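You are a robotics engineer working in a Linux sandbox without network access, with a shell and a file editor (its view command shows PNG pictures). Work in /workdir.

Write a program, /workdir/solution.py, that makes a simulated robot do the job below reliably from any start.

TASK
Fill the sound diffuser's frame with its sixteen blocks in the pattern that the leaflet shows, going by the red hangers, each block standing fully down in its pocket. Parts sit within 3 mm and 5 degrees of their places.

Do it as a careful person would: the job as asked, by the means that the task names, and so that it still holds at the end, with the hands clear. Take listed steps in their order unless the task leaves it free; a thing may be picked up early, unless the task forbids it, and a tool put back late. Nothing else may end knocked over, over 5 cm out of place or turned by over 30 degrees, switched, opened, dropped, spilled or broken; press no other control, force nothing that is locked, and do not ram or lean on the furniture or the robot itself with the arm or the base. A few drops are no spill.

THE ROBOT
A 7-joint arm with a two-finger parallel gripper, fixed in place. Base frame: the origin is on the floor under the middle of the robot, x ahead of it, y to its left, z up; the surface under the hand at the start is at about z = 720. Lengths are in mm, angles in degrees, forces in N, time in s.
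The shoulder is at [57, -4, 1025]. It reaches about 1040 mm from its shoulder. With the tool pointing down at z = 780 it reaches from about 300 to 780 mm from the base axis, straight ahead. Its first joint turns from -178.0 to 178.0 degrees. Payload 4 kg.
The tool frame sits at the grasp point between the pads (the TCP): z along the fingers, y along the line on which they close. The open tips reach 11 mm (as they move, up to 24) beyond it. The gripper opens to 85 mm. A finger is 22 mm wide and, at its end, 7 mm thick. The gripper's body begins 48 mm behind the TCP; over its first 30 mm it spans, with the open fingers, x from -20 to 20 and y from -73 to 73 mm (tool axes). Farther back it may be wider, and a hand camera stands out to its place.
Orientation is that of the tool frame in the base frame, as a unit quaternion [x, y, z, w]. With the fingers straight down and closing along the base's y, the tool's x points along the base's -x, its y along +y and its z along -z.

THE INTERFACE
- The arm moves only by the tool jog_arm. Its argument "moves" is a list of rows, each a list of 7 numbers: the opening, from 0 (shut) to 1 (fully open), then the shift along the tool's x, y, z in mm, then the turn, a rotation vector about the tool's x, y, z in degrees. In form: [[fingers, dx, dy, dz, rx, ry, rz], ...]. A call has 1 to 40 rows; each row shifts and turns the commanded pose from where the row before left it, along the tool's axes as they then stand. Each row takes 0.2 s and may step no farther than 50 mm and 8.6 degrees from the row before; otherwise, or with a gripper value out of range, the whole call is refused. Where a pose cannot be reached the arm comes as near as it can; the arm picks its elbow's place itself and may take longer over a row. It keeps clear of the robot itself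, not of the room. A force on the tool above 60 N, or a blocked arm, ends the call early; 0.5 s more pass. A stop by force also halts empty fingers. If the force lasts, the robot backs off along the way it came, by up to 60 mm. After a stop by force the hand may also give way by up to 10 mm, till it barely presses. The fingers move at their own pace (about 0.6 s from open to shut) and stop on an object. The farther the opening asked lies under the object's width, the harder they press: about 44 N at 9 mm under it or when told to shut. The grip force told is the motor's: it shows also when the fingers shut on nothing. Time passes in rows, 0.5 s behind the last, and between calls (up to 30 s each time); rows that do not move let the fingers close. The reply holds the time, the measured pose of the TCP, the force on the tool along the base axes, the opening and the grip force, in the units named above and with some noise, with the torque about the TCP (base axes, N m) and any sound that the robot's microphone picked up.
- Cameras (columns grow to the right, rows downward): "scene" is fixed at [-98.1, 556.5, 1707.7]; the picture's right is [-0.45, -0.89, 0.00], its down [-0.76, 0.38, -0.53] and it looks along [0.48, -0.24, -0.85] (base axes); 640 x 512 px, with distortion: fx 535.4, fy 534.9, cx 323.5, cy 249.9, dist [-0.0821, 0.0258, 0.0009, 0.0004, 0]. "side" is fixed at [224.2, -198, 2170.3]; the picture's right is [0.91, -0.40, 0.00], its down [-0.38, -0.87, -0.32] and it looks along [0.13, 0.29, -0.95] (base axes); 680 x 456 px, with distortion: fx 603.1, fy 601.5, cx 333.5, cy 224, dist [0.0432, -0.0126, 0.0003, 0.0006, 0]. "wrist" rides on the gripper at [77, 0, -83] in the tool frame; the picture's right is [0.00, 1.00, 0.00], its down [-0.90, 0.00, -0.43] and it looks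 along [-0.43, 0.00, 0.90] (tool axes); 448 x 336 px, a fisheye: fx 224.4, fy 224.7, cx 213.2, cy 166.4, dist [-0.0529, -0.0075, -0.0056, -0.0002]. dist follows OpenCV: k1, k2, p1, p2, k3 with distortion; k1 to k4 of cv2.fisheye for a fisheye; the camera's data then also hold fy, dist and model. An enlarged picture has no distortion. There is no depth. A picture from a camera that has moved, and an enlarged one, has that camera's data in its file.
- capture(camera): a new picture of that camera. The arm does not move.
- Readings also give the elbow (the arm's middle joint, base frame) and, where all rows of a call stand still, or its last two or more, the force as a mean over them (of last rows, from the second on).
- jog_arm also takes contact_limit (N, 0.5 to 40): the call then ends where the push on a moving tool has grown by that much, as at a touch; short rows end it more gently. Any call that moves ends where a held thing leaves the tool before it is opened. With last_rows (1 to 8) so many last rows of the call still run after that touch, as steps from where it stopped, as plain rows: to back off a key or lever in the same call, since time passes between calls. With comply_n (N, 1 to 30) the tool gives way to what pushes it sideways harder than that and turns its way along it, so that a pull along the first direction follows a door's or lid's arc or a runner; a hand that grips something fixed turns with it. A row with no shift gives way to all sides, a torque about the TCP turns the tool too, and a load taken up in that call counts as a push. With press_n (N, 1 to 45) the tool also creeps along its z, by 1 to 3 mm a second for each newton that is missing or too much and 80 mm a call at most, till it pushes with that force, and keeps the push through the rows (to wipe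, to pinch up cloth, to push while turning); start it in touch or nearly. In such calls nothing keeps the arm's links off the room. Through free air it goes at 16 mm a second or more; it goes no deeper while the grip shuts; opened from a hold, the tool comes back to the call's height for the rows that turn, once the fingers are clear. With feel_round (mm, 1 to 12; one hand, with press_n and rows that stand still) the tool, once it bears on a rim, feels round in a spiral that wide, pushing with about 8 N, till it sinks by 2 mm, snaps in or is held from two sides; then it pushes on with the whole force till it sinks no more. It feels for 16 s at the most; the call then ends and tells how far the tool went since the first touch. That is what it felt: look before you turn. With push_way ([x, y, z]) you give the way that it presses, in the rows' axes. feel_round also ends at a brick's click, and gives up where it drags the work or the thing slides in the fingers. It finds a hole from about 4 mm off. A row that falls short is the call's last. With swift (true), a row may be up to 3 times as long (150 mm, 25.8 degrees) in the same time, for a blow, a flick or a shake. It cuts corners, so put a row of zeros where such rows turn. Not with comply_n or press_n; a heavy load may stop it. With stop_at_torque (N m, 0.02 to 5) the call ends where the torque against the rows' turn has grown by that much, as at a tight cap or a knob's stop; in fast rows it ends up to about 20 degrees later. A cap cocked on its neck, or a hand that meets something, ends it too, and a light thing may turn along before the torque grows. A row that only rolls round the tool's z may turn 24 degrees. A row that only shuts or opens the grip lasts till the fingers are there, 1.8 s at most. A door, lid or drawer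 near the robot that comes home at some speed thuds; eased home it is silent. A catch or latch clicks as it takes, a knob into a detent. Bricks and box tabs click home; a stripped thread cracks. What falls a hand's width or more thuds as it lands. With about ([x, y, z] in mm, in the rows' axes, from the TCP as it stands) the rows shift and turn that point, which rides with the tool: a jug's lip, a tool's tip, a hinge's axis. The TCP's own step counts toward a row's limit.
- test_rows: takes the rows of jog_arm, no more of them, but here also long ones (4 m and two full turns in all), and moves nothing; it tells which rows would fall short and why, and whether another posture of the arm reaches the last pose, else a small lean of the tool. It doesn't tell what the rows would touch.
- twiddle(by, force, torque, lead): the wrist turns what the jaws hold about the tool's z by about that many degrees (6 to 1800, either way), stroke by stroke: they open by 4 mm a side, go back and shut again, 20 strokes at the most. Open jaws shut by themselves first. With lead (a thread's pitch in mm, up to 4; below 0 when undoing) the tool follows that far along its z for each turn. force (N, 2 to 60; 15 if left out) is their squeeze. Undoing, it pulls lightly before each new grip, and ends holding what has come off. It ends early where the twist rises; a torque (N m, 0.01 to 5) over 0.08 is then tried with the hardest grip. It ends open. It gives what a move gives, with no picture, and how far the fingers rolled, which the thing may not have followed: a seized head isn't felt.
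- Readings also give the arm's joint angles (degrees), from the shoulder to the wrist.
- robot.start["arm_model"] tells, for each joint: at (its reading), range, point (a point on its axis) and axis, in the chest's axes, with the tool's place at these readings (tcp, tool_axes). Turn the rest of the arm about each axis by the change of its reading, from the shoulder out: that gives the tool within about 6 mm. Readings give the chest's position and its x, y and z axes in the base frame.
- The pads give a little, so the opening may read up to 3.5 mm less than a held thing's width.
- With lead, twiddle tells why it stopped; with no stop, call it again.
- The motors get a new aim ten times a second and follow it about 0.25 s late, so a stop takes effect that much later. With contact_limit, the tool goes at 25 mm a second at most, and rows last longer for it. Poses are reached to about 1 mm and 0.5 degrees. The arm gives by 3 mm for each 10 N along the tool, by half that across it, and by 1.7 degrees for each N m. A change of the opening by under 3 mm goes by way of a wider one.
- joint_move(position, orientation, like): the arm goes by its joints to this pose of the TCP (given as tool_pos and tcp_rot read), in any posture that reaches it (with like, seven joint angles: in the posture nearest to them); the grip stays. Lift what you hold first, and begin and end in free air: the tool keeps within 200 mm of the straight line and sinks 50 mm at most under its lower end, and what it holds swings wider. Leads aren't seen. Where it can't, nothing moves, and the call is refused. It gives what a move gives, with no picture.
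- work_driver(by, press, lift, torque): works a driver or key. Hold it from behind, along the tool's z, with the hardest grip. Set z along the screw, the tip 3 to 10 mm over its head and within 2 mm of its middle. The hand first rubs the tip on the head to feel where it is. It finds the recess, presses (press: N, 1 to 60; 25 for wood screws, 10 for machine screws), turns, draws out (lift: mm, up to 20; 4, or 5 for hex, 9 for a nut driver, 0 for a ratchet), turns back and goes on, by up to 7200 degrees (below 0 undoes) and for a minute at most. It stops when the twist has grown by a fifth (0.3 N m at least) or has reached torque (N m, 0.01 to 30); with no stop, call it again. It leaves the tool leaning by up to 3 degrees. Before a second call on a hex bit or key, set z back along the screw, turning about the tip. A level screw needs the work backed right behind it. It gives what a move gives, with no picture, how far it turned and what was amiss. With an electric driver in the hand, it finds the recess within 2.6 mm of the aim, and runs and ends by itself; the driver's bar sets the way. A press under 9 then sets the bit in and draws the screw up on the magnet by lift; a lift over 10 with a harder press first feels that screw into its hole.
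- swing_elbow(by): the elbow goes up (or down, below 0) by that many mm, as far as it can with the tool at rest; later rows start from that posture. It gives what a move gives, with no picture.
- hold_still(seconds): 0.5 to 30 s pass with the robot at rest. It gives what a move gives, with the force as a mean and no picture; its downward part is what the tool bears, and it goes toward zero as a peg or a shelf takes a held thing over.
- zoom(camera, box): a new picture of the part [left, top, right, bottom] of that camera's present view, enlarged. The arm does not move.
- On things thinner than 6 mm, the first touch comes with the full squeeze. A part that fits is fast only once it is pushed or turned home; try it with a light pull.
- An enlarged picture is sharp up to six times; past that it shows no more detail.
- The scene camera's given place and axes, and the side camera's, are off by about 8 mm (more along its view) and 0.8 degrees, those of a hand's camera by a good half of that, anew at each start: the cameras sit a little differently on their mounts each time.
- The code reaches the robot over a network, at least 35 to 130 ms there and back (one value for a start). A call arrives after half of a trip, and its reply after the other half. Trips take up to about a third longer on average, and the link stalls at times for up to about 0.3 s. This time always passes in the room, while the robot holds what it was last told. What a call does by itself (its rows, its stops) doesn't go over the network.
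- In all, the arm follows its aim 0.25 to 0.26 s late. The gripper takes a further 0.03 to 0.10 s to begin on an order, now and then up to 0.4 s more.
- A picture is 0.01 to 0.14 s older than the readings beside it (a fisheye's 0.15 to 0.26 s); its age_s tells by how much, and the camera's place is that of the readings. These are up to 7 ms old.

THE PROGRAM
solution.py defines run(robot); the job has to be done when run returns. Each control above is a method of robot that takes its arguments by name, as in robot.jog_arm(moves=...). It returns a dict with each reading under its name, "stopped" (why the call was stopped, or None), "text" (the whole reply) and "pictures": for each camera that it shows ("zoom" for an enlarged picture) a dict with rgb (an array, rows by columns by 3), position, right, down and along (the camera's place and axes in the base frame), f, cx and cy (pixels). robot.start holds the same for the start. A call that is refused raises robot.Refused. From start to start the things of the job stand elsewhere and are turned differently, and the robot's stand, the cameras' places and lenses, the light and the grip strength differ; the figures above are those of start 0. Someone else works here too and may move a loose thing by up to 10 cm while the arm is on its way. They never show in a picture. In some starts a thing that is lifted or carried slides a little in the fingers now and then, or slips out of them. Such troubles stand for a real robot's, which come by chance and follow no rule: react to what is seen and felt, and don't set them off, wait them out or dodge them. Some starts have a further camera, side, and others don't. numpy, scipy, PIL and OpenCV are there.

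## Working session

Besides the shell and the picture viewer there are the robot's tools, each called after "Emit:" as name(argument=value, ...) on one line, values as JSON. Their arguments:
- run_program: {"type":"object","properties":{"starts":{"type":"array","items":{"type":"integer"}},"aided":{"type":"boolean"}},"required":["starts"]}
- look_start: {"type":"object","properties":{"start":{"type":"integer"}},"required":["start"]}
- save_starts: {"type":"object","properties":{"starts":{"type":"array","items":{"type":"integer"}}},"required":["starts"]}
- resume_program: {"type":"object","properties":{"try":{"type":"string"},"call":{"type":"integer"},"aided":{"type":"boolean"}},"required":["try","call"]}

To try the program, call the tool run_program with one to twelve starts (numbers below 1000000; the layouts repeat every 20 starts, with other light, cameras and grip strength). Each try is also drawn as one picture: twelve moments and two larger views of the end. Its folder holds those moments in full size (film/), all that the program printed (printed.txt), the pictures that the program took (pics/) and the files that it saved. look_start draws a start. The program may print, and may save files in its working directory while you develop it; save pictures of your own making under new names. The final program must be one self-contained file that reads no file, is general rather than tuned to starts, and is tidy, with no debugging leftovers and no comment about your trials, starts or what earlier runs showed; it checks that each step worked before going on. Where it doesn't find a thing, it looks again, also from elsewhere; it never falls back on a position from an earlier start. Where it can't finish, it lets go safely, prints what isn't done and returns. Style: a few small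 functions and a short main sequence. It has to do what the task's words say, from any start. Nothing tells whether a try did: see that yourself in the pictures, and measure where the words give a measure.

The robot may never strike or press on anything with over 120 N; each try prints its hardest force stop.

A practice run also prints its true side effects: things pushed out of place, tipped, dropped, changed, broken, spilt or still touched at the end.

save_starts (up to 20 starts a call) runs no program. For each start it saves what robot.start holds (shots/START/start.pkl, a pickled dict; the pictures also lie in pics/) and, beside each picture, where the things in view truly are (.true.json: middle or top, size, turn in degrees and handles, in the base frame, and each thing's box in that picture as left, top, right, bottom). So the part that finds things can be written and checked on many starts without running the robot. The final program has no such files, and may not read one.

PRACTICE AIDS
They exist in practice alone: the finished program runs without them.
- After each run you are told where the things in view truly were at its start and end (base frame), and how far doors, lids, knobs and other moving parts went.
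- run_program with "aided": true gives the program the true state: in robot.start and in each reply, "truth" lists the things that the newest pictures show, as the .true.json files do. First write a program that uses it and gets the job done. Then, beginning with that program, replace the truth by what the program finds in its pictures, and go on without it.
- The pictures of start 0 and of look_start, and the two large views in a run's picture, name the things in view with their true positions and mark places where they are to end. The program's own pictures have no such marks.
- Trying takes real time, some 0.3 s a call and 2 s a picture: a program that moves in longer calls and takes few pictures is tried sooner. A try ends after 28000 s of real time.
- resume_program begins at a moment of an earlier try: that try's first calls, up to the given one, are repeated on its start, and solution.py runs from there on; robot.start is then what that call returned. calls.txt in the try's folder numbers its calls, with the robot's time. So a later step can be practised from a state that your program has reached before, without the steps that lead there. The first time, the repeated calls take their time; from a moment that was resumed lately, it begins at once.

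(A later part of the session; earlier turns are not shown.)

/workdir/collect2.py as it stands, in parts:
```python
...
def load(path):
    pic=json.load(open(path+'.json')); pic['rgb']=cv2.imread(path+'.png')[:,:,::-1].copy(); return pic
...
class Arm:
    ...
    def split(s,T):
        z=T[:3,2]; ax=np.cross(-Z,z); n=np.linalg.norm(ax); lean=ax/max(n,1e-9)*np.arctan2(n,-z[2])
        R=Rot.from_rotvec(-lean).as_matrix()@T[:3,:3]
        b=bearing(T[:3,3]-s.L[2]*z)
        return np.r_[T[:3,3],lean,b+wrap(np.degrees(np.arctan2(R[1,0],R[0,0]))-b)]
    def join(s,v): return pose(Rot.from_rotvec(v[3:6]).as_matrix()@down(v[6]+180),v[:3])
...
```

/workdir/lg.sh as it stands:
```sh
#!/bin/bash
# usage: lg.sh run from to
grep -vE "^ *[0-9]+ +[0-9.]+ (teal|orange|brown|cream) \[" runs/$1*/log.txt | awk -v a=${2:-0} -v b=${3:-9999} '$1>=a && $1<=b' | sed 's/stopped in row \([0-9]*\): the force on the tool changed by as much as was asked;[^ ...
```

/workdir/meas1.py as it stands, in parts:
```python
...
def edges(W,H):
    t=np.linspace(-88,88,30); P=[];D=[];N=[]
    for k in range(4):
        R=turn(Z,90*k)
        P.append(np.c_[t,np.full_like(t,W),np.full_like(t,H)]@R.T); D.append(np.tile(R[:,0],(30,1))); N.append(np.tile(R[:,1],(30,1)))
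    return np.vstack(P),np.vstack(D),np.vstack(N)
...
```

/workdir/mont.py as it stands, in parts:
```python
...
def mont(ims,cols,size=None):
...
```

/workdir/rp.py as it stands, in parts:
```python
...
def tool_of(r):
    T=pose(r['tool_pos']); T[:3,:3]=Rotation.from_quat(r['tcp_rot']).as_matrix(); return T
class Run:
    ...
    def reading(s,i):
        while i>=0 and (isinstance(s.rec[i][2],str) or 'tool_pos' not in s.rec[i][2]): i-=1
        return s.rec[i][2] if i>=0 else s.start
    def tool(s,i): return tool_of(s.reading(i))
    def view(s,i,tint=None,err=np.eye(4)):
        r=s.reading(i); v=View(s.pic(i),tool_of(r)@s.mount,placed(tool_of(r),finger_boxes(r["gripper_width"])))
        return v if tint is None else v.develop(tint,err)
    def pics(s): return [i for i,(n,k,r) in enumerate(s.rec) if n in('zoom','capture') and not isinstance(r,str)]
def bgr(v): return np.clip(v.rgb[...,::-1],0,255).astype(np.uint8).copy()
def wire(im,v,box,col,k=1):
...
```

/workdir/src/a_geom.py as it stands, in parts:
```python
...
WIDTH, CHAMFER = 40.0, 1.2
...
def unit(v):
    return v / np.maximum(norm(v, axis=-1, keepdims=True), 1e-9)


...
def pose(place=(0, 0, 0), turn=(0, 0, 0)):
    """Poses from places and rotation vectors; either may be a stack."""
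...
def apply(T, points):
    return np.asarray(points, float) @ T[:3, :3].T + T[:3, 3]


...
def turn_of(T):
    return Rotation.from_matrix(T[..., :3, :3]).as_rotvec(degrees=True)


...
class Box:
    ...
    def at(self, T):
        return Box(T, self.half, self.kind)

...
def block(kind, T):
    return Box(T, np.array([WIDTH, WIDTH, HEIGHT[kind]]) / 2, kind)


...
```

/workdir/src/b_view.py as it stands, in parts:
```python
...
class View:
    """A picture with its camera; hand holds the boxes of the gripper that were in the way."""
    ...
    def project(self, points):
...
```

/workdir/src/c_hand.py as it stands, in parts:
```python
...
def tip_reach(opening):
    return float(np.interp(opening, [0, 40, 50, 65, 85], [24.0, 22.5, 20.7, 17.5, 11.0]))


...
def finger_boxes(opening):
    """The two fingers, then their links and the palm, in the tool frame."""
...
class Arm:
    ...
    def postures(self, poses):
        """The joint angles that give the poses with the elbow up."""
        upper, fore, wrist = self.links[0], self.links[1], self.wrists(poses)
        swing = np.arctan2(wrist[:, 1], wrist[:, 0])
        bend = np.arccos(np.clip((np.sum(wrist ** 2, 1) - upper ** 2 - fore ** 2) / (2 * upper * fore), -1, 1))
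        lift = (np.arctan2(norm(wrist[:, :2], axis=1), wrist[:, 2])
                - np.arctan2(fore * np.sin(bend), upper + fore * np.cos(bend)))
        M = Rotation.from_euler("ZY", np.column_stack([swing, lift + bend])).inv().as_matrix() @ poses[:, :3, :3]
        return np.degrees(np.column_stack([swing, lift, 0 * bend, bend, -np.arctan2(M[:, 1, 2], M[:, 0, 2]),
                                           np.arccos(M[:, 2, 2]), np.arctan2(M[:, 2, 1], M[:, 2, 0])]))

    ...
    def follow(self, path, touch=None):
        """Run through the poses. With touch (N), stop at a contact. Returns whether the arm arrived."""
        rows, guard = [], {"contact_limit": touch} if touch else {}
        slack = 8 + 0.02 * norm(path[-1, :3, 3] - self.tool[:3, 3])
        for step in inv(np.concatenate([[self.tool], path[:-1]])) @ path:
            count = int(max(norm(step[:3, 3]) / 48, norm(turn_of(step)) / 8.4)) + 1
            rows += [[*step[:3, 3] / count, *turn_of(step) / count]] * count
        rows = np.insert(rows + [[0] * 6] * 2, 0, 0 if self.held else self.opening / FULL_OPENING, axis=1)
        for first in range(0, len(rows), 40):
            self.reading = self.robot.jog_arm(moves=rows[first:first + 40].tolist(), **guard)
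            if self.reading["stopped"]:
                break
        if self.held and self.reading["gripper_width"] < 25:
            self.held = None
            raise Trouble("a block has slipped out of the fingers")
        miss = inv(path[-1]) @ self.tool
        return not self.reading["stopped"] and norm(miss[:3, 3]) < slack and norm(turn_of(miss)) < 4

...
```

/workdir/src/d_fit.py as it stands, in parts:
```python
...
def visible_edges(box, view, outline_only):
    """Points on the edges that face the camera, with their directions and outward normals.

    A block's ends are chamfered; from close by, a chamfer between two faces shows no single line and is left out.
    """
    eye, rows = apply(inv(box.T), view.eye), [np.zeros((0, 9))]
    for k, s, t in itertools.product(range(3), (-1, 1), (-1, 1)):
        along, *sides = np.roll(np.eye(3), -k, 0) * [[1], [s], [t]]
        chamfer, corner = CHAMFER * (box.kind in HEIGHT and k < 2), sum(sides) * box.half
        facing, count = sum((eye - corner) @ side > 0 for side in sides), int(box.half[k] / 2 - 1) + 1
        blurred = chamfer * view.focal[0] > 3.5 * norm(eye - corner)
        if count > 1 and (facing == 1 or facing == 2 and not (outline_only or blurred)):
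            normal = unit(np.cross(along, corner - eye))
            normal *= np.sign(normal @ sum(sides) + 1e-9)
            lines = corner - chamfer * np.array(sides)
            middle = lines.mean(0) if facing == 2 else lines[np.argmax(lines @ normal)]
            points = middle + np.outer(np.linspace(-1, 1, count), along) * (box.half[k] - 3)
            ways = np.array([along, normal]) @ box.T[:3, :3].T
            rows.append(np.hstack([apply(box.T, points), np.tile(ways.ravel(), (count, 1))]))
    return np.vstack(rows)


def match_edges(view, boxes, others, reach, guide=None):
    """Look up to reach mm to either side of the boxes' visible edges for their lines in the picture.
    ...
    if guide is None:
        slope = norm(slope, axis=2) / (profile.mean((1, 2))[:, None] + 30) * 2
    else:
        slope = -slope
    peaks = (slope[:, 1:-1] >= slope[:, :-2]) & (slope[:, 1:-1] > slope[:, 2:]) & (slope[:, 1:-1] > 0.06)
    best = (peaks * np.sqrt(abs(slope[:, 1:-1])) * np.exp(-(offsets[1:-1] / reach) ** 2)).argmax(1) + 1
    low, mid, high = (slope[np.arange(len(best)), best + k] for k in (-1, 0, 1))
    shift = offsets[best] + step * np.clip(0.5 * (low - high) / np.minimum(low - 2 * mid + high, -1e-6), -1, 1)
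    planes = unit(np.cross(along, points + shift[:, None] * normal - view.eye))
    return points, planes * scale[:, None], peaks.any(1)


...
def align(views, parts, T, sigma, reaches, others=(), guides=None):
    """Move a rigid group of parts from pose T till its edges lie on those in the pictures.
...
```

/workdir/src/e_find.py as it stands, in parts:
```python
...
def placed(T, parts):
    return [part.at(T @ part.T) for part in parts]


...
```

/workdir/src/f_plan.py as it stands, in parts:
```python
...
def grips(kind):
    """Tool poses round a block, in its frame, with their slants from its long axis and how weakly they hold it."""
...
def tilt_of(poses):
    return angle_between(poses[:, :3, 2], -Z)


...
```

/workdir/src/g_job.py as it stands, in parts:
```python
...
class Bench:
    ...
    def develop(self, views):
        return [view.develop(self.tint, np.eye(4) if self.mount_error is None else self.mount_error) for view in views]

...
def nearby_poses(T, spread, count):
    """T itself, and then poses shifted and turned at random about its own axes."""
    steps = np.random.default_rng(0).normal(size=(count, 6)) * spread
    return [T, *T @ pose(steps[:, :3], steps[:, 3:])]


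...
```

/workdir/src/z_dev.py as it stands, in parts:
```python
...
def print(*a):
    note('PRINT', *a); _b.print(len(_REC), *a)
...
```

```bash
cd /workdir && cat mont.py; cat > t30.py <<'E'
from rp import *
R=Run('009_start49')
ims=[]
for i in R.pics():
    if 36<=i<=70:
        v=R.view(i); im=bgr(v); im=cv2.resize(im,(448,int(448*im.shape[0]/im.shape[1])))
        cv2.putText(im,str(i),(5,20),0,0.7,(0,0,255),2); ims.append(im); 
print(len(ims))
for i in range(38,72):
    n,k,r=R.rec[i]
    if n=='jog_arm': print(i,len(k['moves']),k.get('contact_limit'),r['tool_pos'],r['gripper_width'],r['force'],r['joint angles'],(r['stopped'] or '')[:30], tilt_of(R.tool(i)[None]).round(1))
mont(ims[:6],'pics/t30.png',3)
E
python t30.py
```

```text
import sys,cv2,numpy as np
def mont(ims,cols,size=None):
    ims=[cv2.imread(i) if isinstance(i,str) else i for i in ims]
    if size: ims=[cv2.resize(i,None,fx=size/max(i.shape[:2]),fy=size/max(i.shape[:2]),interpolation=cv2.INTER_AREA if size<max(i.shape[:2]) else cv2.INTER_CUBIC) for i in ims]
    H=max(i.shape[0] for i in ims);W=max(i.shape[1] for i in ims)
    rows=(len(ims)+cols-1)//cols
    out=np.zeros((rows*H,cols*W,3),np.uint8)
    for k,i in enumerate(ims):
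        r,c=divmod(k,cols); out[r*H:r*H+i.shape[0],c*W:c*W+i.shape[1]]=i
    return out
if __name__=='__main__':
    cv2.imwrite(sys.argv[1],mont(sys.argv[4:],int(sys.argv[2]),int(sys.argv[3])))
11
39 7 4.0 [350.2, 193.3, 762.4] 58.5 [0.0, -0.1, -0.3] [13.9, 35.7, -12.8, 133.1, -40.8, 5.9, -61.7]  [13.5]
40 3 4.0 [350.5, 193.2, 761.3] 58.1 [0.3, -0.4, -0.3] [13.7, 35.9, -13.0, 133.1, -40.8, 5.7, -61.6]  [13.5]
41 4 None [350.7, 193.2, 761.5] 40.1 [0.0, 0.3, 0.0] [13.6, 35.8, -13.1, 133.2, -40.8, 5.5, -61.6]  [13.6]
42 21 None [454.2, -93.6, 818.4] 40.1 [0.1, 0.5, 0.2] [-14.8, 31.8, -2.0, 112.4, 2.1, 35.9, -3.4]  [0.3]
43 3 4.0 [456.0, -92.8, 804.2] 40.1 [-0.4, -0.1, 0.2] [-15.2, 33.6, -2.3, 113.0, 2.0, 33.3, -2.8]  [0.3]
46 5 4.0 [458.5, -92.7, 791.5] 40.1 [0.0, -0.1, -0.1] [-11.0, 31.3, 2.3, 134.8, 3.6, -8.0, -5.7]  [21.8]
47 3 4.0 [458.2, -93.0, 791.3] 40.1 [-0.1, -1.1, -0.2] [-10.0, 31.4, 3.2, 135.2, 3.2, -8.7, -5.6]  [22.2]
48 3 4.0 [458.1, -93.2, 791.2] 40.1 [0.7, 0.6, -0.4] [-12.0, 31.4, 1.6, 135.1, 4.0, -8.7, -5.8]  [22.2]
49 3 4.0 [458.5, -93.6, 783.9] 40.1 [-0.3, -0.2, -0.3] [-11.0, 32.7, 2.5, 135.0, 3.6, -9.5, -5.6] stopped in row 3: the force on [21.8]
50 3 4.0 [458.2, -93.6, 783.8] 40.1 [-0.5, 0.8, 0.6] [-11.1, 32.7, 2.4, 135.0, 3.6, -9.4, -5.7] stopped in row 2: the force on [21.7]
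51 11 30.0 [458.7, -93.4, 891.6] 40.1 [0.1, 0.8, -0.5] [-13.4, 14.8, -0.5, 128.6, 3.1, 14.9, -4.8]  [21.7]
53 4 30.0 [458.7, -93.4, 891.6] 40.1 [-0.2, 0.6, 0.6] [-13.4, 14.8, -0.5, 128.6, 3.1, 14.9, -4.8]  [21.7]
55 4 30.0 [458.0, -94.1, 892.8] 40.1 [-0.1, -0.4, -0.4] [-13.6, 14.6, -0.7, 128.6, 3.0, 15.1, -4.6]  [21.7]
57 4 30.0 [458.0, -94.2, 892.8] 40.1 [0.3, 1.0, 0.0] [-13.6, 14.6, -0.7, 128.6, 3.0, 15.0, -4.6]  [21.7]
59 4 30.0 [458.0, -94.2, 892.8] 40.1 [-0.5, 0.0, -1.3] [-13.6, 14.6, -0.7, 128.6, 3.0, 15.1, -4.6]  [21.7]
61 4 30.0 [458.0, -94.2, 892.8] 40.1 [-0.4, 0.3, 0.0] [-13.6, 14.6, -0.7, 128.6, 3.0, 15.1, -4.6]  [21.7]
63 4 30.0 [458.0, -94.2, 892.8] 40.1 [0.0, 0.7, 0.2] [-13.6, 14.6, -0.7, 128.6, 3.0, 15.0, -4.6]  [21.7]
65 4 30.0 [458.0, -94.2, 892.8] 40.1 [-0.5, 0.6, 0.5] [-13.6, 14.6, -0.7, 128.6, 3.0, 15.0, -4.6]  [21.7]
67 20 4.0 [456.2, -93.3, 783.1] 40.1 [-0.1, -0.4, 0.3] [-11.0, 32.8, 2.4, 135.4, 3.4, -9.8, -5.4] stopped in row 13: the force o [21.7]
68 4 None [457.7, -93.4, 783.2] 61.0 [0.4, -0.2, -0.8] [-11.0, 32.8, 2.4, 135.1, 3.4, -9.6, -5.5]  [21.7]
69 7 None [434.0, -86.6, 843.4] 61.0 [1.3, 0.2, 0.2] [-11.0, 20.1, 2.0, 136.6, 3.3, 1.7, -5.4]  [21.7]
70 16 None [266.7, -240.7, 1058.2] 85.1 [0.8, -0.1, -0.8] [-28.5, -10.2, 17.4, 115.0, 4.4, 59.6, -4.7]  [15.1]Traceback (most recent call last):
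  File "/workdir/t30.py", line 12, in <module>
    mont(ims[:6],'pics/t30.png',3)
    ~~~~^^^^^^^^^^^^^^^^^^^^^^^^^^
  File "/workdir/mont.py", line 6, in mont
    rows=(len(ims)+cols-1)//cols
          ~~~~~~~~^~~~~
TypeError: unsupported operand type(s) for +: 'int' and 'str'
```

```bash
cd /workdir && sed -i "s/^mont(.*/cv2.imwrite('pics\/t30.png',mont(ims[:6],3))/" t30.py && python t30.py >/dev/null
```

```text
(no output)
```

View /workdir/pics/t30.png

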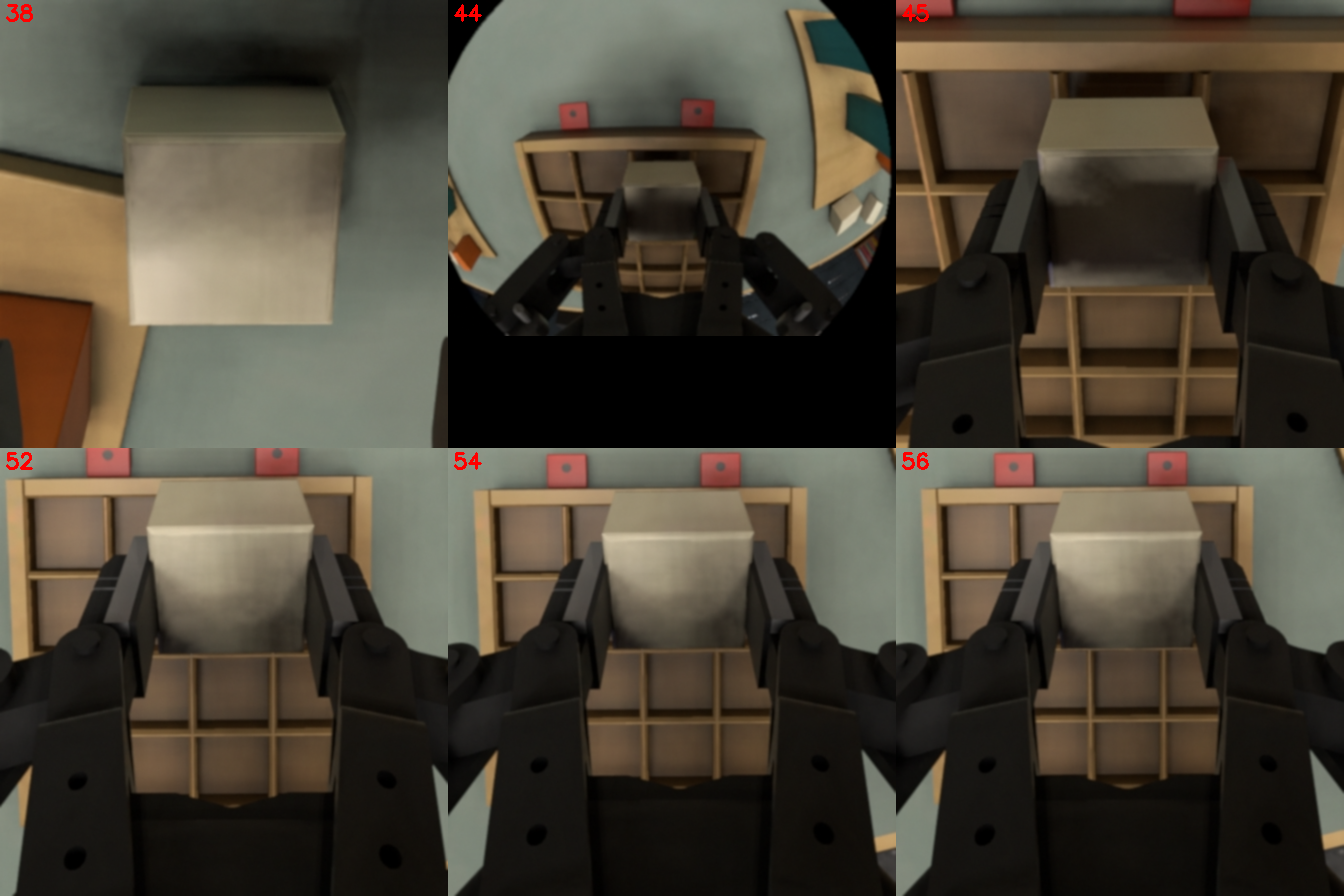

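```bash
cd /workdir && cat > t31.py <<'E'
from rp import *
R=Run('009_start49'); S=R.state[0]
G,slant,weak=grips('cream')
held=block('cream',pose([-0.6,0,-0.3])@inv(G[0]))
print(held.T.round(1))
ims=[]
for i in (45,52):
    view=R.view(i,S['tint'],S['mount_error']); tool=R.tool(i)
    pads = pose(Z * (tip_reach(WIDTH) - 11))
    downhill = unit(tool[2, :3] * [-1, 0, -1])
    guesses = [tool @ pads @ pose(downhill * slide) for slide in (0, 5, 10, 15)]
    guesses += nearby_poses(guesses[1], [4, 0, 5, 0, 12, 0], 40)
    seen=[]
    for k,T in enumerate(guesses):
        fit=align([view], placed(inv(pads), [held]), T, [3, 0.5, 3, 0.3, 4, 0.3], (4, 2.5, 1.5))
        moved=inv(tool)@fit.T@inv(pads)
        if k<4 or fit.support>0.85:
            print(i,k,moved[:3,3].round(1),turn_of(moved).round(1),round(fit.support,2))
        if k==0 or fit.support>0.93 and len(seen)<2:
            seen.append(k)
            im=cv2.resize(bgr(view),None,fx=1,fy=1); b=held.at(tool@moved@held.T); wire(im,view,b,(0,255,0))
            p,pl,ok=match_edges(view,[b],(),1.5)
            for q,o in zip(view.project(p),ok): cv2.circle(im,tuple(q.round().astype(int)),3,(255,0,0) if o else (0,0,255),-1)
            ims.append(im)
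cv2.imwrite('pics/t31.png',mont(ims,2,600))
E
python t31.py
```

```text
[[ 1.   0.   0.  -0.6]
 [ 0.  -1.   0.  -0. ]
 [ 0.  -0.  -1.  22.2]
 [ 0.   0.   0.   1. ]]
45 0 [ 1.5  0.7 -4.5] [-0.   2.3 -0. ] 0.88
45 1 [5.  0.6 2.9] [ -0.1 -10.3   0.1] 0.81
45 2 [7.7 0.6 8.6] [ -0.2 -19.   -0.1] 0.76
45 3 [ 0.3  0.5 15.4] [0.1 4.2 0.6] 0.56
45 7 [  3.9   0.5 -11.7] [ -0.1 -22.    0. ] 0.95
45 8 [4.  0.6 2.4] [-0.  -8.2  0. ] 0.94
45 9 [ 1.9  0.8 -0.9] [ 0.2 -1.4 -0.3] 1.0
45 10 [ 2.1  0.6 -4.4] [-0.3  0.9  0.1] 0.93
45 11 [ 2.   0.7 -0.9] [ 0.2 -1.5 -0.2] 1.0
45 15 [0.6 0.7 5.5] [-0.6  4.  -0.4] 0.85
45 20 [ 1.8  0.8 -1. ] [ 0.3 -1.1 -0.2] 1.0
45 21 [ 1.9  0.8 -4.5] [-0.2  1.6  0.1] 0.87
45 25 [0.6 0.6 5.4] [-0.5  4.1 -0.2] 0.85
45 31 [ 1.8  0.7 -1. ] [ 0.2 -1.1 -0.2] 1.0
45 36 [ 1.8  0.6 -6.5] [-0.1  3.8  0.2] 0.85
45 40 [ 2.1  0.6 -4.4] [-0.2  1.   0.1] 0.93
45 42 [ 1.7  0.8 -1. ] [ 0.3 -1.  -0.2] 1.0
52 0 [ 0.9  0.5 -1.3] [0.2 1.  0.5] 0.88
52 1 [ 0.9  0.6 -1.5] [0.2 1.5 0.4] 0.91
52 2 [ 0.9  0.7 -2.1] [0.4 2.7 0.4] 0.94
52 3 [12.2  0.6  8.7] [  0.3 -26.   -0.4] 0.64
52 4 [ 0.9  0.6 -1.5] [0.2 1.5 0.4] 0.91
52 5 [ 1.   0.6 -1.3] [0.2 0.7 0.4] 0.88
52 6 [ 0.9  0.6 -1.5] [0.4 1.4 0.3] 0.94
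52 8 [ 1.   0.5 -1.3] [0.2 0.9 0.5] 0.88
52 9 [ 0.9  0.6 -1.5] [0.2 1.6 0.2] 0.94
52 10 [ 1.   0.6 -1.3] [0.2 0.7 0.3] 0.88
52 14 [ 1.6  0.5 -0.8] [ 0.1 -1.5  0.2] 0.88
52 18 [ 0.9  0.5 -1.3] [0.2 0.9 0.5] 0.88
52 20 [ 0.9  0.5 -1.5] [0.1 1.5 0.4] 0.91
52 21 [ 0.9  0.5 -1.5] [0.1 1.5 0.4] 0.91
52 22 [ 1.   0.6 -1.3] [0.2 0.8 0.5] 0.88
52 28 [ 0.5  0.4 -0.4] [-0.1 -0.2 -0.4] 0.9
52 29 [ 1.3  0.6 -2.3] [ 0.1 -0.3 -0.1] 0.88
52 30 [ 0.9  0.5 -1.3] [0.1 1.  0.5] 0.88
52 31 [ 0.9  0.6 -1.5] [0.1 1.5 0.2] 0.94
52 34 [ 1.8  0.7 -2.2] [ 0.2 -1.4 -0.2] 0.94
52 35 [ 0.9  0.6 -1.5] [0.2 1.4 0.4] 0.91
52 36 [ 3.3  0.6 -0.6] [ 0.3 -5.7 -0.2] 1.0
52 37 [ 1.3  0.5 -1.2] [0.3 0.  0.6] 0.91
52 39 [ 0.9  0.6 -1.5] [0.2 1.4 0.2] 0.91
52 40 [ 1.   0.5 -1.3] [0.2 0.8 0.5] 0.88
52 42 [ 0.9  0.6 -1.5] [0.2 1.5 0.4] 0.88
52 43 [ 0.9  0.6 -1.5] [0.1 1.6 0.3] 0.94
```

View /workdir/pics/t31.png

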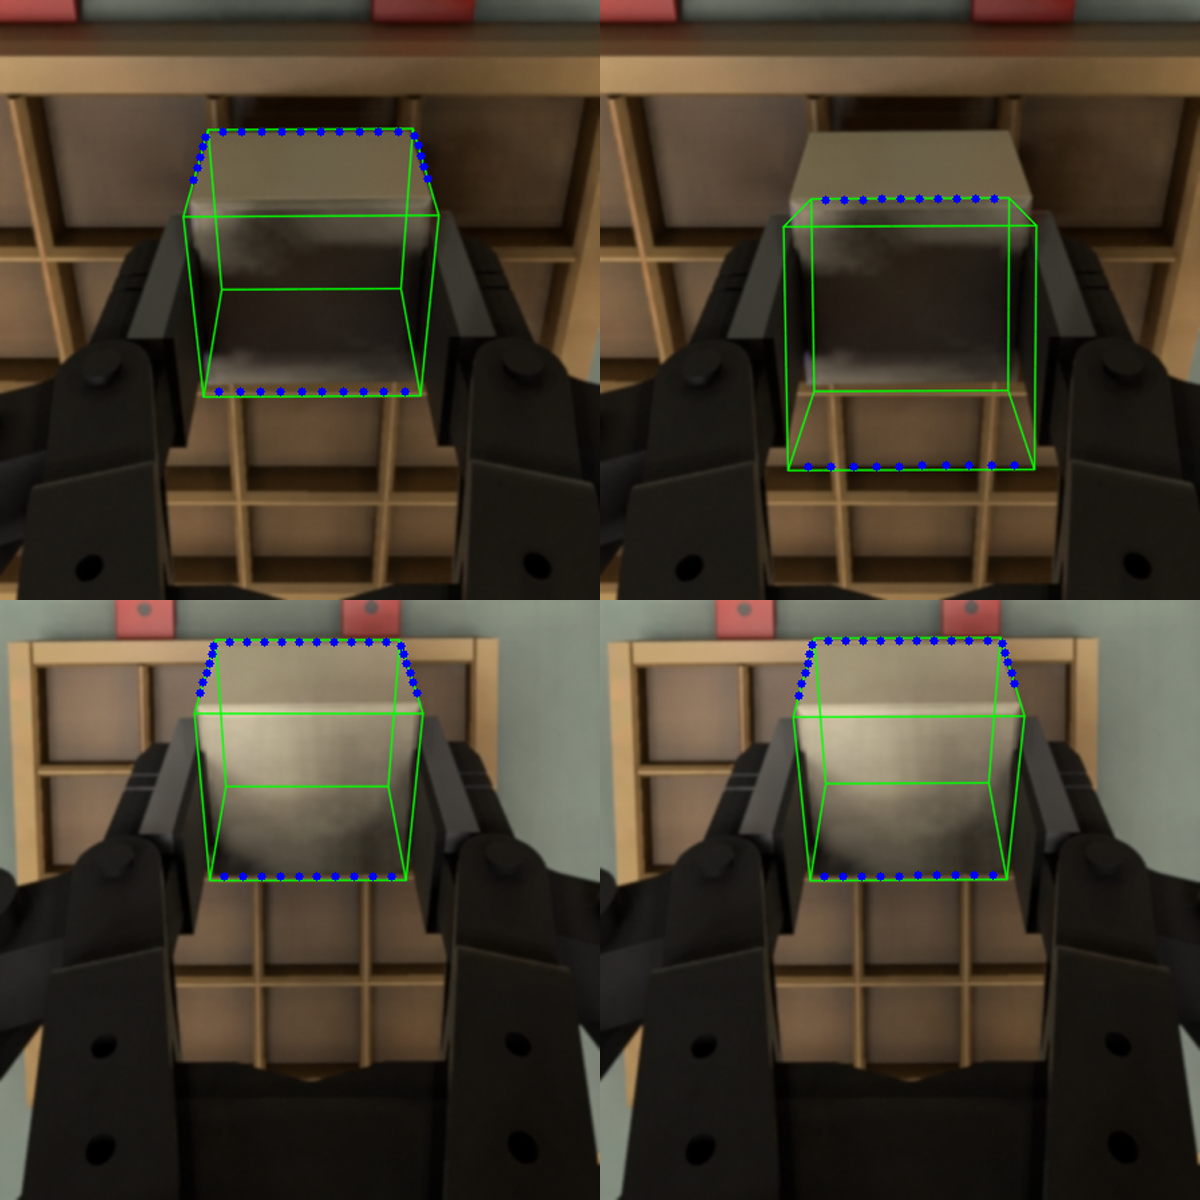

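```bash
cd /workdir && cat > t32.py <<'E'
import glob,re,numpy as np
rows=[]
for f in sorted(glob.glob('runs/00[89]*/log.txt')):
    kind=None
    L=open(f).read().splitlines()
    for j,l in enumerate(L):
        w=l.split()
        if len(w)<3: continue
        if w[2]=='take': kind=w[3]; tilt=re.search(r'tilt \[(\d+)',l).group(1); first=True
        if w[2]=='held':
            a=[float(x) for x in re.findall(r'-?\d+\.?\d*',l.split('held')[1])]
            nxt=next((x for x in L[j+1:] if x.split()[2] in('insert','set','PRINT','held')),'')
            rows.append((f[5:16],int(w[0]),kind,tilt,first,a,' '.join(nxt.split()[2:12])[:70])); first=False
print(len(rows))
for r in rows:
    a=r[5]
    if np.linalg.norm(a[:3])>2.6 or abs(a[4])>2.5 or a[6]<0.85: print(*r)
for k in ('cream','orange','teal','brown'):
    A=np.array([r[5] for r in rows if r[2]==k and np.linalg.norm(r[5][:3])<2.6]); print(k,len(A),A.mean(0).round(2),A.std(0).round(2))
E
python t32.py
```

```text
460
008_start21 45 cream 17 True [2.2, -0.2, -0.6, 0.3, -3.5, -0.1, 1.0] insert (3, 2) [ 0.6 -0.3 -0.8] stopped in row
008_start21 65 cream 0 True [0.7, -0.3, 3.0, -0.1, -0.2, 0.1, 1.0] insert (0, 3) [-0.3 0.7 -0.7] stopped in row 4:
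008_start21 378 teal 0 True [0.6, -0.3, 4.0, -0.1, -0.6, 0.3, 1.0] insert (2, 2) [-0.1 0.4 -0.4] None [-0.6, 1.4, 9.1]
008_start21 394 teal 45 True [-2.4, -1.3, 1.0, -0.5, -2.8, 0.0, 0.95] set down [260. 480. 760.] tilt [48.] -0.9 stopped in
008_start22 47 cream 17 True [1.3, 0.6, -4.0, -0.0, 0.4, 0.0, 0.93] insert (1, 0) [ 0.6 -0.1 -4.1] stopped in row
008_start24 205 orange 0 True [0.3, 0.4, 5.5, -0.1, 0.4, -0.1, 1.0] insert (1, 2) [ 0.7 0.1 -0. ] None [-1.1,
008_start24 239 orange 0 True [0.5, 0.4, 6.0, -0.0, -0.1, 0.0, 1.0] insert (3, 0) [ 0.1 0.3 -0.4] stopped in row
008_start26 416 brown 0 True [0.4, -0.2, 5.6, -0.0, -0.3, 0.0, 1.0] insert (1, 1) [-0.7 -0.3 -0.4] stopped in row 5:
008_start26 440 brown 30 False [-4.9, 0.1, 10.3, -0.1, -0.6, 0.1, 1.0] held [-0.1 0.1 0.2] [ 0.1 0.4 -0.1] 1.0
008_start30 68 cream 0 True [-0.4, 0.1, -1.0, 0.2, 3.2, -0.1, 1.0] insert (2, 1) [ 0.4 0.5 -0.6] stopped in row
008_start34 120 orange 0 True [0.3, 0.3, 5.1, -0.1, -0.3, 0.1, 1.0] insert (3, 0) [-0.2 0.1 -0.3] None [-0.8, -2.1, 6.7]
008_start34 178 orange 15 True [-0.8, 0.3, 3.3, 0.1, 0.7, -0.1, 1.0] set down [520. 40. 748.] tilt [14.] 0.1 stopped in
008_start38 130 cream 20 True [-1.7, 0.4, -1.3, 0.2, 5.9, 0.1, 0.97] insert (0, 3) [ 0.1 0.4 -0.8] stopped in row
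008_start39 128 cream 15 True [2.2, -0.1, 3.3, -0.1, -3.2, -0.1, 1.0] set down [ 280. -420. 735.] tilt [12.] 0.7 stopped
008_start39 221 orange 0 True [1.2, -0.0, 16.0, 0.9, -3.4, 0.1, 1.0] insert (0, 1) [-0.5 -0.2 0. ] stopped in row
008_start39 466 brown 45 True [2.3, -0.1, 2.1, 0.0, -0.6, -0.1, 1.0] set down [260. 480. 772.] tilt [46.] 0.4 stopped in
008_start39 523 brown 30 True [1.8, -0.2, -3.8, -0.0, -3.1, -0.1, 1.0] set down [340. 380. 772.] tilt [57.] 0.5 stopped in
009_start47 219 orange 0 True [0.5, -0.3, 5.2, -0.1, -0.1, -0.1, 1.0] insert (0, 1) [-0.2 0.3 -0.3] stopped in row 4:
009_start48 416 brown 15 True [-1.3, -0.5, 2.2, -0.2, -0.3, 0.0, 1.0] set down [ 500. -360. 772.] tilt [15.] -1.2 stopped
009_start49 46 cream 15 True [3.8, 0.5, -11.7, -0.1, -22.0, 0.0, 0.95] PRINT Looking again, because the arm stopped on its way:
009_start49 53 cream 15 False [1.9, 0.0, -4.4, 0.2, 2.8, -0.2, 0.95] held [ 0.4 -0. -0.2] [-0. -1. -0.1] 0.95
009_start49 57 cream 15 False [0.8, -0.0, 0.1, -0.0, -2.8, -0.0, 0.95] held [ 0.6 -0. -0.5] [-0. -0.8 -0. ] 0.95
009_start49 63 cream 15 False [-1.4, 0.0, 1.2, 0.0, 2.6, -0.0, 0.95] held [ 0.5 -0. -0.3] [-0. -1. 0.1] 0.95
009_start49 269 orange 15 True [-4.8, 0.6, 11.5, -0.1, 6.5, 0.1, 1.0] set down [ 580. -140. 748.] tilt [9.] -0.5 stopped
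009_start49 335 teal 0 False [1.7, -0.3, 5.2, -0.7, -1.5, 0.3, 1.0] insert (3, 1) [-0.4 1. 0.2] stopped in row 5:
009_start49 577 brown 0 True [0.1, 0.7, 3.1, 0.2, 0.1, -0.1, 1.0] insert (0, 2) [0. 0. 0.3] stopped in row 4:
009_start52 48 cream 0 True [0.9, -0.1, -2.6, -0.4, 1.7, 0.0, 0.97] insert (0, 3) [ 0.9 -0.4 -3.2] stopped in row
009_start52 259 teal 0 True [-0.2, 0.0, 4.0, -0.1, 0.2, -0.0, 1.0] insert (1, 3) [0. 0.3 0.1] None [-1.6, 1.3, 8.1]
009_start52 296 teal 0 True [-0.0, 0.2, 5.2, 0.1, -0.2, -0.1, 1.0] insert (2, 2) [ 0.2 0.7 -0.2] stopped in row
009_start52 316 teal 30 True [4.1, -0.0, -4.8, 0.0, -5.7, -0.2, 1.0] set down [ 440. -240. 760.] tilt [54.] -0.1 stopped
009_start53 49 cream 0 True [1.2, 0.1, -3.7, 0.0, 1.1, -0.3, 1.0] insert (1, 0) [ 0.6 0.4 -3.6] stopped in row
009_start53 207 teal 0 True [0.3, -0.1, 3.3, -0.2, 0.0, 0.1, 1.0] insert (0, 0) [ 0.1 -0.2 -0.4] None [-3.2, 0.5,
009_start53 406 brown 26 True [1.3, 0.3, 5.5, 0.5, -3.4, -0.1, 0.98] set down [ 500. -200. 740.] tilt [3.] 9.8 stopped
009_start55 373 brown 15 True [-0.0, 0.2, 2.8, 0.0, -0.4, -0.1, 1.0] set down [300. 520. 772.] tilt [15.] -1.5 stopped in
009_start57 139 cream 0 True [1.0, 0.2, 8.8, -0.3, -0.3, 0.3, 1.0] held [ 0.6 0. -0. ] [-0. -1. -0.1] 1.0
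009_start59 47 cream 0 True [0.4, 0.3, 4.8, 0.0, 0.8, 0.0, 1.0] insert (3, 2) [ 0. 0. -0.9] stopped in row
009_start59 347 teal 0 True [0.4, 0.3, 8.1, -0.1, -0.1, 0.0, 0.98] insert (0, 0) [-0.2 -0. -0.8] stopped in row 4:
cream 98 [ 0.49  0.07 -0.39 -0.04 -0.13  0.04  0.99] [0.6  0.31 0.67 0.25 1.05 0.2  0.02]
orange 88 [ 0.3   0.09 -0.19  0.04  0.06 -0.01  1.  ] [0.36 0.32 0.6  0.25 0.34 0.2  0.01]
teal 102 [ 0.28  0.1  -0.12 -0.03 -0.1  -0.04  1.  ] [0.41 0.34 0.55 0.29 0.45 0.23 0.01]
brown 140 [ 0.36  0.06 -0.1   0.02 -0.19 -0.03  1.  ] [0.45 0.33 0.62 0.31 0.44 0.18 0.01]
```

```bash
cd /workdir && cat > t33.py <<'E'
from rp import *
out=[]
for d in sorted(glob.glob('runs/00[89]*')):
    R=Run(d)
    if not R.state: continue
    S=next(s for s in R.state if s['mount_error'] is not None)
    L=[l for l in R.log if len(l.split())>2]
    for j,l in enumerate(L):
        w=l.split()
        if w[2]=='take': kind=w[3]
        if w[2]=='grip': miss=np.array([float(x) for x in re.search(r'\[(.*?)\]',l).group(1).split()]); first=True
        if w[2]=='held':
            if first and L[j-1].split()[2]=='track':
                i=int(w[0])-1
                nxt=next((x for x in L[j+1:] if x.split()[2] in('insert','set','PRINT','held')),'')
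                a=[float(x) for x in re.findall(r'-?\d+\.?\d*',l.split('held')[1])]
                stop=[float(x) for x in re.search(r'\[(.*?)\]',nxt).group(1).split()] if ' insert ' in nxt else None
                p=dict(list(R.rec[i][2]['pictures'].values())[0])
                out.append(dict(run=d[5:],i=i,kind=kind,miss=miss,old=a,stop=stop,pic=p,tool=R.tool(i),mount=R.mount,width=R.reading(i)['gripper_width'],tint=S['tint'],err=S['mount_error']))
            first=False
pickle.dump(out,open('heldset.pkl','wb')); print(len(out))
E
python t33.py; cat ed.py
```

```text
194
def sub(f,a,b):
    f='src/'+f; s=open(f).read(); assert s.count(a)==1,(f,a,s.count(a)); open(f,'w').write(s.replace(a,b))
def between(f,a,b,new):
    f='src/'+f; s=open(f).read(); i=s.index(a); j=s.index(b,i) if b else len(s); open(f,'w').write(s[:i]+new+s[j:])
```

```bash
cd /workdir && cp -r src src_v3 && cat > t34.py <<'E'
from rp import *
import rp,time
H=pickle.load(open('heldset.pkl','rb'))
MODE=dict(w=0,dead=0)
src=open('src/d_fit.py').read()
src=src.replace("rows = apply(inv(box.T), view.eye), [np.zeros((0, 9))]","rows = apply(inv(box.T), view.eye), [np.zeros((0, 10))]")
src=src.replace("not (outline_only or blurred)","not (outline_only or blurred and not MODE['w'])")
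src=src.replace("np.tile(ways.ravel(), (count, 1))","np.tile([*ways.ravel(), facing == 2 and blurred], (count, 1))")
src=src.replace("    planes = unit(np.cross(along, points + shift","    shift = np.sign(shift) * np.maximum(abs(shift) - MODE['dead'] * edges[:, 9], 0)\n    scale = scale * np.where(edges[:, 9], MODE['w'], 1)\n    planes = unit(np.cross(along, points + shift")
exec(src)
def one(h,full):
    p=dict(h['pic']); p['rgb']=cv2.imdecode(p['rgb'],1); tool=h['tool']
    view=View(p,tool@h['mount'],placed(tool,finger_boxes(h['width']))).develop(h['tint'],h['err'])
    held=block(h['kind'],pose(h['miss'])@inv(grips(h['kind'])[0][0]))
    pads = pose(Z * (tip_reach(WIDTH) - 11))
    downhill = unit(tool[2, :3] * [-1, 0, -1])
    guesses = [tool @ pads @ pose(downhill * slide) for slide in (0, 5, 10, 15)]
    guesses += nearby_poses(guesses[1], [4, 0, 5, 0, 12, 0], full)[1:]
    res=[]
    for T in guesses:
        fit=align([view], placed(inv(pads), [held]), T, [3, 0.5, 3, 0.3, 4, 0.3], (4, 2.5, 1.5))
        m=inv(tool)@fit.T@inv(pads); res.append([*m[:3,3],*turn_of(m),fit.support])
    return np.array(res)
sel=[h for h in H if h['kind']=='cream']+[h for h in H if h['kind']!='cream'][::3]
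for w,dead in ((0,0),(0.3,0),(0.3,0.85),(1,0.85)):
    MODE.update(w=w,dead=dead); t=time.time(); rows={}
    for h in sel:
        res=one(h,20 if h['kind']=='cream' else 1)
        sc=res[:,6]-0.01*abs(res[:,0])-0.01*abs(res[:,4])-0.02*np.maximum(-res[:,2],0)
        b=res[sc.argmax()]; 
        ez=b[2]-(h['old'][2]-h['stop'][2]) if h['stop'] and abs(h['stop'][2])<6 else np.nan
        riv=[r[6] for r in res if norm(r[:3]-b[:3])>2.5]
        rows.setdefault(h['kind']=='cream',[]).append([b[0],b[1],ez,b[4],b[6],max(riv+[0]),b[6]-max(riv+[0])])
        if abs(ez+0.5)>1.5 or abs(b[4])>2.5: print('   ',h['run'],h['i'],h['kind'],b.round(1),round(ez,1))
    for k,A in rows.items():
        A=np.array(A); print(w,dead,k,len(A),np.nanmean(A,0).round(2),np.nanstd(A,0).round(2),np.nanmin(A,0)[4:].round(2),round(time.time()-t))
E
python t34.py
```

```text
    009_start52 47 cream [ 1.  -0.2 -1.9 -0.6  1.   0.2  1. ] -2.5
    009_start53 48 cream [ 1.   0.2 -3.   0.4  1.  -0.2  1. ] -2.9
0 0 True 50 [ 0.63  0.07 -0.77 -0.22  1.    0.81  0.18] [0.56 0.33 0.48 0.5  0.01 0.11 0.11] [0.97 0.53 0.  ] 45
0 0 False 48 [ 0.31  0.07 -0.38 -0.07  1.    0.78  0.22] [0.39 0.36 0.33 0.26 0.01 0.17 0.17] [0.96 0.   0.01] 45
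    009_start40 88 cream [ 2.3  0.3 -0.4  0.5 -3.2 -0.   1. ] -1.0
    009_start47 46 cream [ 2.1 -0.3 -1.7  0.4 -3.3 -0.2  1. ] -1.4
    009_start52 47 cream [ 1.  -0.1 -1.9 -0.4  1.   0.1  1. ] -2.5
    009_start53 48 cream [ 1.4  0.1 -3.7  0.1  0.8 -0.2  1. ] -3.6
    009_start55 47 cream [ 0.6  0.4 -2.3  0.4  0.8 -0.1  1. ] -2.3
    009_start59 145 cream [ 1.9  0.3 -0.9 -0.  -2.7  0.   1. ] -0.7
0.3 0 True 50 [ 0.58  0.07 -0.79 -0.08  1.    0.78  0.21] [0.7  0.34 0.57 1.58 0.01 0.09 0.09] [ 0.97  0.58 -0.03] 44
0.3 0 False 48 [ 0.58  0.07 -0.48 -0.36  0.98  0.64  0.34] [0.41 0.35 0.33 0.28 0.03 0.18 0.19] [0.88 0.   0.08] 44
    009_start52 47 cream [ 1.1 -0.1 -1.9 -0.4  1.   0.1  1. ] -2.5
    009_start53 48 cream [ 1.9 -0.  -3.7  0.1 -0.3 -0.2  1. ] -3.6
    009_start55 47 cream [ 1.1  0.4 -2.1  0.3 -0.3 -0.1  1. ] -2.1
0.3 0.85 True 50 [ 0.54  0.07 -0.81  0.01  1.    0.79  0.21] [0.55 0.34 0.57 0.54 0.01 0.1  0.1 ] [0.98 0.61 0.  ] 53
0.3 0.85 False 48 [ 0.35  0.06 -0.38 -0.11  1.    0.69  0.31] [0.37 0.35 0.31 0.25 0.01 0.17 0.18] [0.96 0.   0.02] 53
    009_start52 47 cream [ 1.1 -0.1 -1.9 -0.4  0.9  0.   1. ] -2.5
    009_start53 48 cream [ 2.   0.  -3.6  0.1 -0.7 -0.2  1. ] -3.5
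    009_start55 47 cream [ 1.3  0.3 -2.2  0.3 -0.8 -0.   1. ] -2.2
1 0.85 True 50 [ 0.53  0.06 -0.81  0.03  1.    0.82  0.17] [0.57 0.33 0.58 0.69 0.01 0.11 0.11] [ 0.98  0.58 -0.  ] 53
1 0.85 False 48 [ 0.33  0.06 -0.39 -0.1   1.    0.75  0.24] [0.37 0.36 0.38 0.35 0.01 0.18 0.18] [0.94 0.   0.02] 53
```

```bash
cd /workdir && cat > t35.py <<'E'
from rp import *
H=pickle.load(open('heldset.pkl','rb')); ims=[]
for h in H:
    if (h['run'],h['i']) in (('009_start52',47),('009_start53',48),('009_start55',47),('009_start40',88)):
        p=dict(h['pic']); p['rgb']=cv2.imdecode(p['rgb'],1); tool=h['tool']
        view=View(p,tool@h['mount'],placed(tool,finger_boxes(h['width']))).develop(h['tint'],h['err'])
        held=block(h['kind'],pose(h['miss'])@inv(grips(h['kind'])[0][0]))
        im=np.clip((bgr(view)/255.)**0.7*255,0,255).astype(np.uint8)
        e=visible_edges(held.at(tool@held.T),view,False)
        for q in view.project(e[:,:3]): cv2.circle(im,tuple(q.round().astype(int)),2,(0,0,255),-1)
        ims.append(im[:480]); print(h['old'],h['stop'])
cv2.imwrite('pics/t35.png',mont(ims,2))
E
python t35.py
```

```text
[1.3, 0.4, -0.5, 0.6, -1.1, -0.1, 1.0] [0.3, -0.1, -1.1]
[0.9, -0.1, -2.6, -0.4, 1.7, 0.0, 0.97] [0.9, -0.4, -3.2]
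[1.2, 0.1, -3.7, 0.0, 1.1, -0.3, 1.0] [0.6, 0.4, -3.6]
[0.4, 0.4, -2.3, 0.4, 1.1, -0.1, 1.0] [0.6, -0.3, -2.3]
```

View /workdir/pics/t35.png

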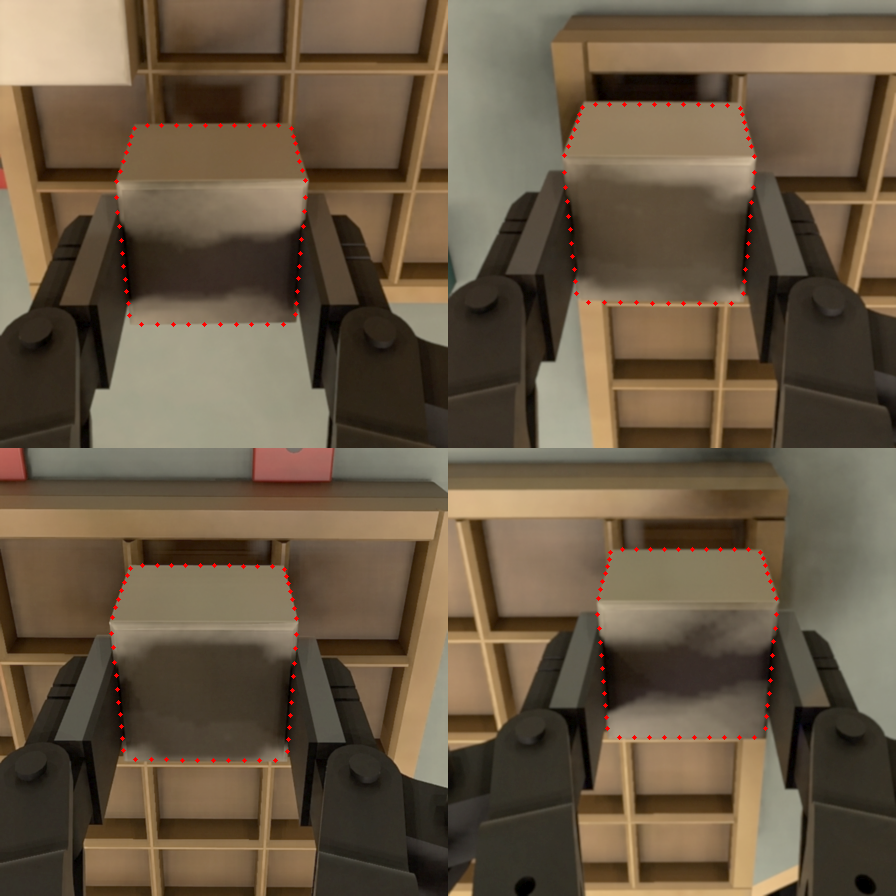

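```bash
cd /workdir && ./lg.sh 009_start53 395 425 200; echo; ./lg.sh 009_start56 0 135 330 | grep -v "survey"; cat > t36.py <<'E'
from rp import *
R=Run('009_start56')
ims=[]
for i in R.pics():
    if 20<=i<=66 and R.rec[i][0]=='zoom':
        im=bgr(R.view(i)); cv2.putText(im,str(i),(5,20),0,0.7,(0,0,255),2); ims.append(im)
cv2.imwrite('pics/t36.png',mont(ims[:8],4,400))
E
python t36.py
```

```text
 395  764.6 seated? (0, 2) brown [-0.8  0.4  0.6] [-0.2  0.   0.2] 0.97
 398  776.3 take brown [679. 298. 749.] tilt [26.] 66.39999999999999 [-3.7  0.5  0.3] [-1.2 -3.2 -3. ] 0.78
 403  785.6 grip 41.1 [-0.   0.  -0.1] [-1.2, -1.1, 3.1] [14.3, 63.1, 0.1, 57.9, -27.0, 61.5, 20.0]
 406  797.7 held [1.3 0.3 5.5] [ 0.5 -3.4 -0.1] 0.98
 410  802.4 set down [ 500. -200.  740.] tilt [3.] 9.8 TOUCH [0.2, -0.1, -1.7] [-30.8, 42.9, -0.9, 99.7, -4.6, 36.7, 93.7]
 410  802.4 PRINT Looking again, because the block cannot be set down as planned.
 412  809.1 held [ 0.3 -0.1 -0.4] [ 0.2 -0.7  0.1] 1.0
 415  817.6 held [-0.1  0.   0. ] [ 0.1  0.  -0. ] 1.0
 418  821.5 set down [ 600. -200.  740.] tilt [4.] 8.7 TOUCH [0.5, -0.4, -1.1] [6.3, 57.9, 42.7, 78.5, -37.3, 58.4, -58.3]
 420  828.1 held [-0.7 -0.2 -0. ] [ 0.1  2.2 -0. ] 1.0
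 423  835.3 held [-0.  0.  0.] [-0.1  0.1 -0. ] 1.0

  23   33.7 leaflet [678.   1. 720.] [684.  -4. 720.] [0.45 0.54 0.51]
  32   64.0 PRINT Looking again, because the pictures of the frame do not agree.
  54   96.5 leaflet [680.   3. 720.] [687. -12. 720.] [0.44 0.48 0.5 ]
  63  125.0 calibrated [ 3.6 -0.8 -2.7] [0.45 0.38 0.06] [422.3  27.8 736. ] [  0.     0.   -76.82]
  67  134.8 plan ['ctob', 'botc', 'obct', 'tcbo']
  71  158.9 take cream [ 401. -237.  740.] tilt [14.] 58.0 [-0.8 -0.1  2.1] [-0.4  0.4  0.4] 1.0
  76  168.2 grip 40.1 [ 0.2 -0.  -0. ] [-0.6, 0.2, -0.1] [-16.1, 37.9, 12.2, 121.8, 20.4, 14.7, -41.3]
  79  174.8 track [ 0.1 -0.1  0. ] [ 0.   0.  -0.1] 0.99
  80  174.8 held [0.1 0.2 0.1] [ 0.3  0.1 -0.2] 0.97
  86  183.1 insert (0, 3) [-0.2 -0.  -0.8] TOUCH [-0.1, -0.3, 0.9] [2.7, 40.2, -18.1, 109.0, 21.7, 34.5, -22.2]
  89  186.7 seated? (0, 3) cream [ 0.1 -0.4  0.7] [ 0.1 -0.1 -0.4] 1.0
  92  196.7 take cream [429. 188. 739.] tilt [16.] 58.0 [-23.7  -5.6  22.2] [-22.9  -7.   12.4] 0.29
  92  196.7 PRINT Looking again, because a cream block is not where it was seen before.
 113  226.2 leaflet [692.  -8. 720.] [692.  -8. 720.] [0.51 0.74 0.55]
 122  254.7 frame [431.2  24.9 736. ] [  0.   0. -75.] [422.   27.5 736. ] [  0.    0.  -76.8] 0.978866474543708
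 122  254.7 seated? (0, 3) cream [-0.2 -0.1  0.5] [ 1.3  2.  -0.3] 0.84
 134  301.0 take cream [346. 189. 735.] tilt [0.] 58.0 [-0.4 -0.2  0. ] [-0.  -0.   0.3] 1.0
```

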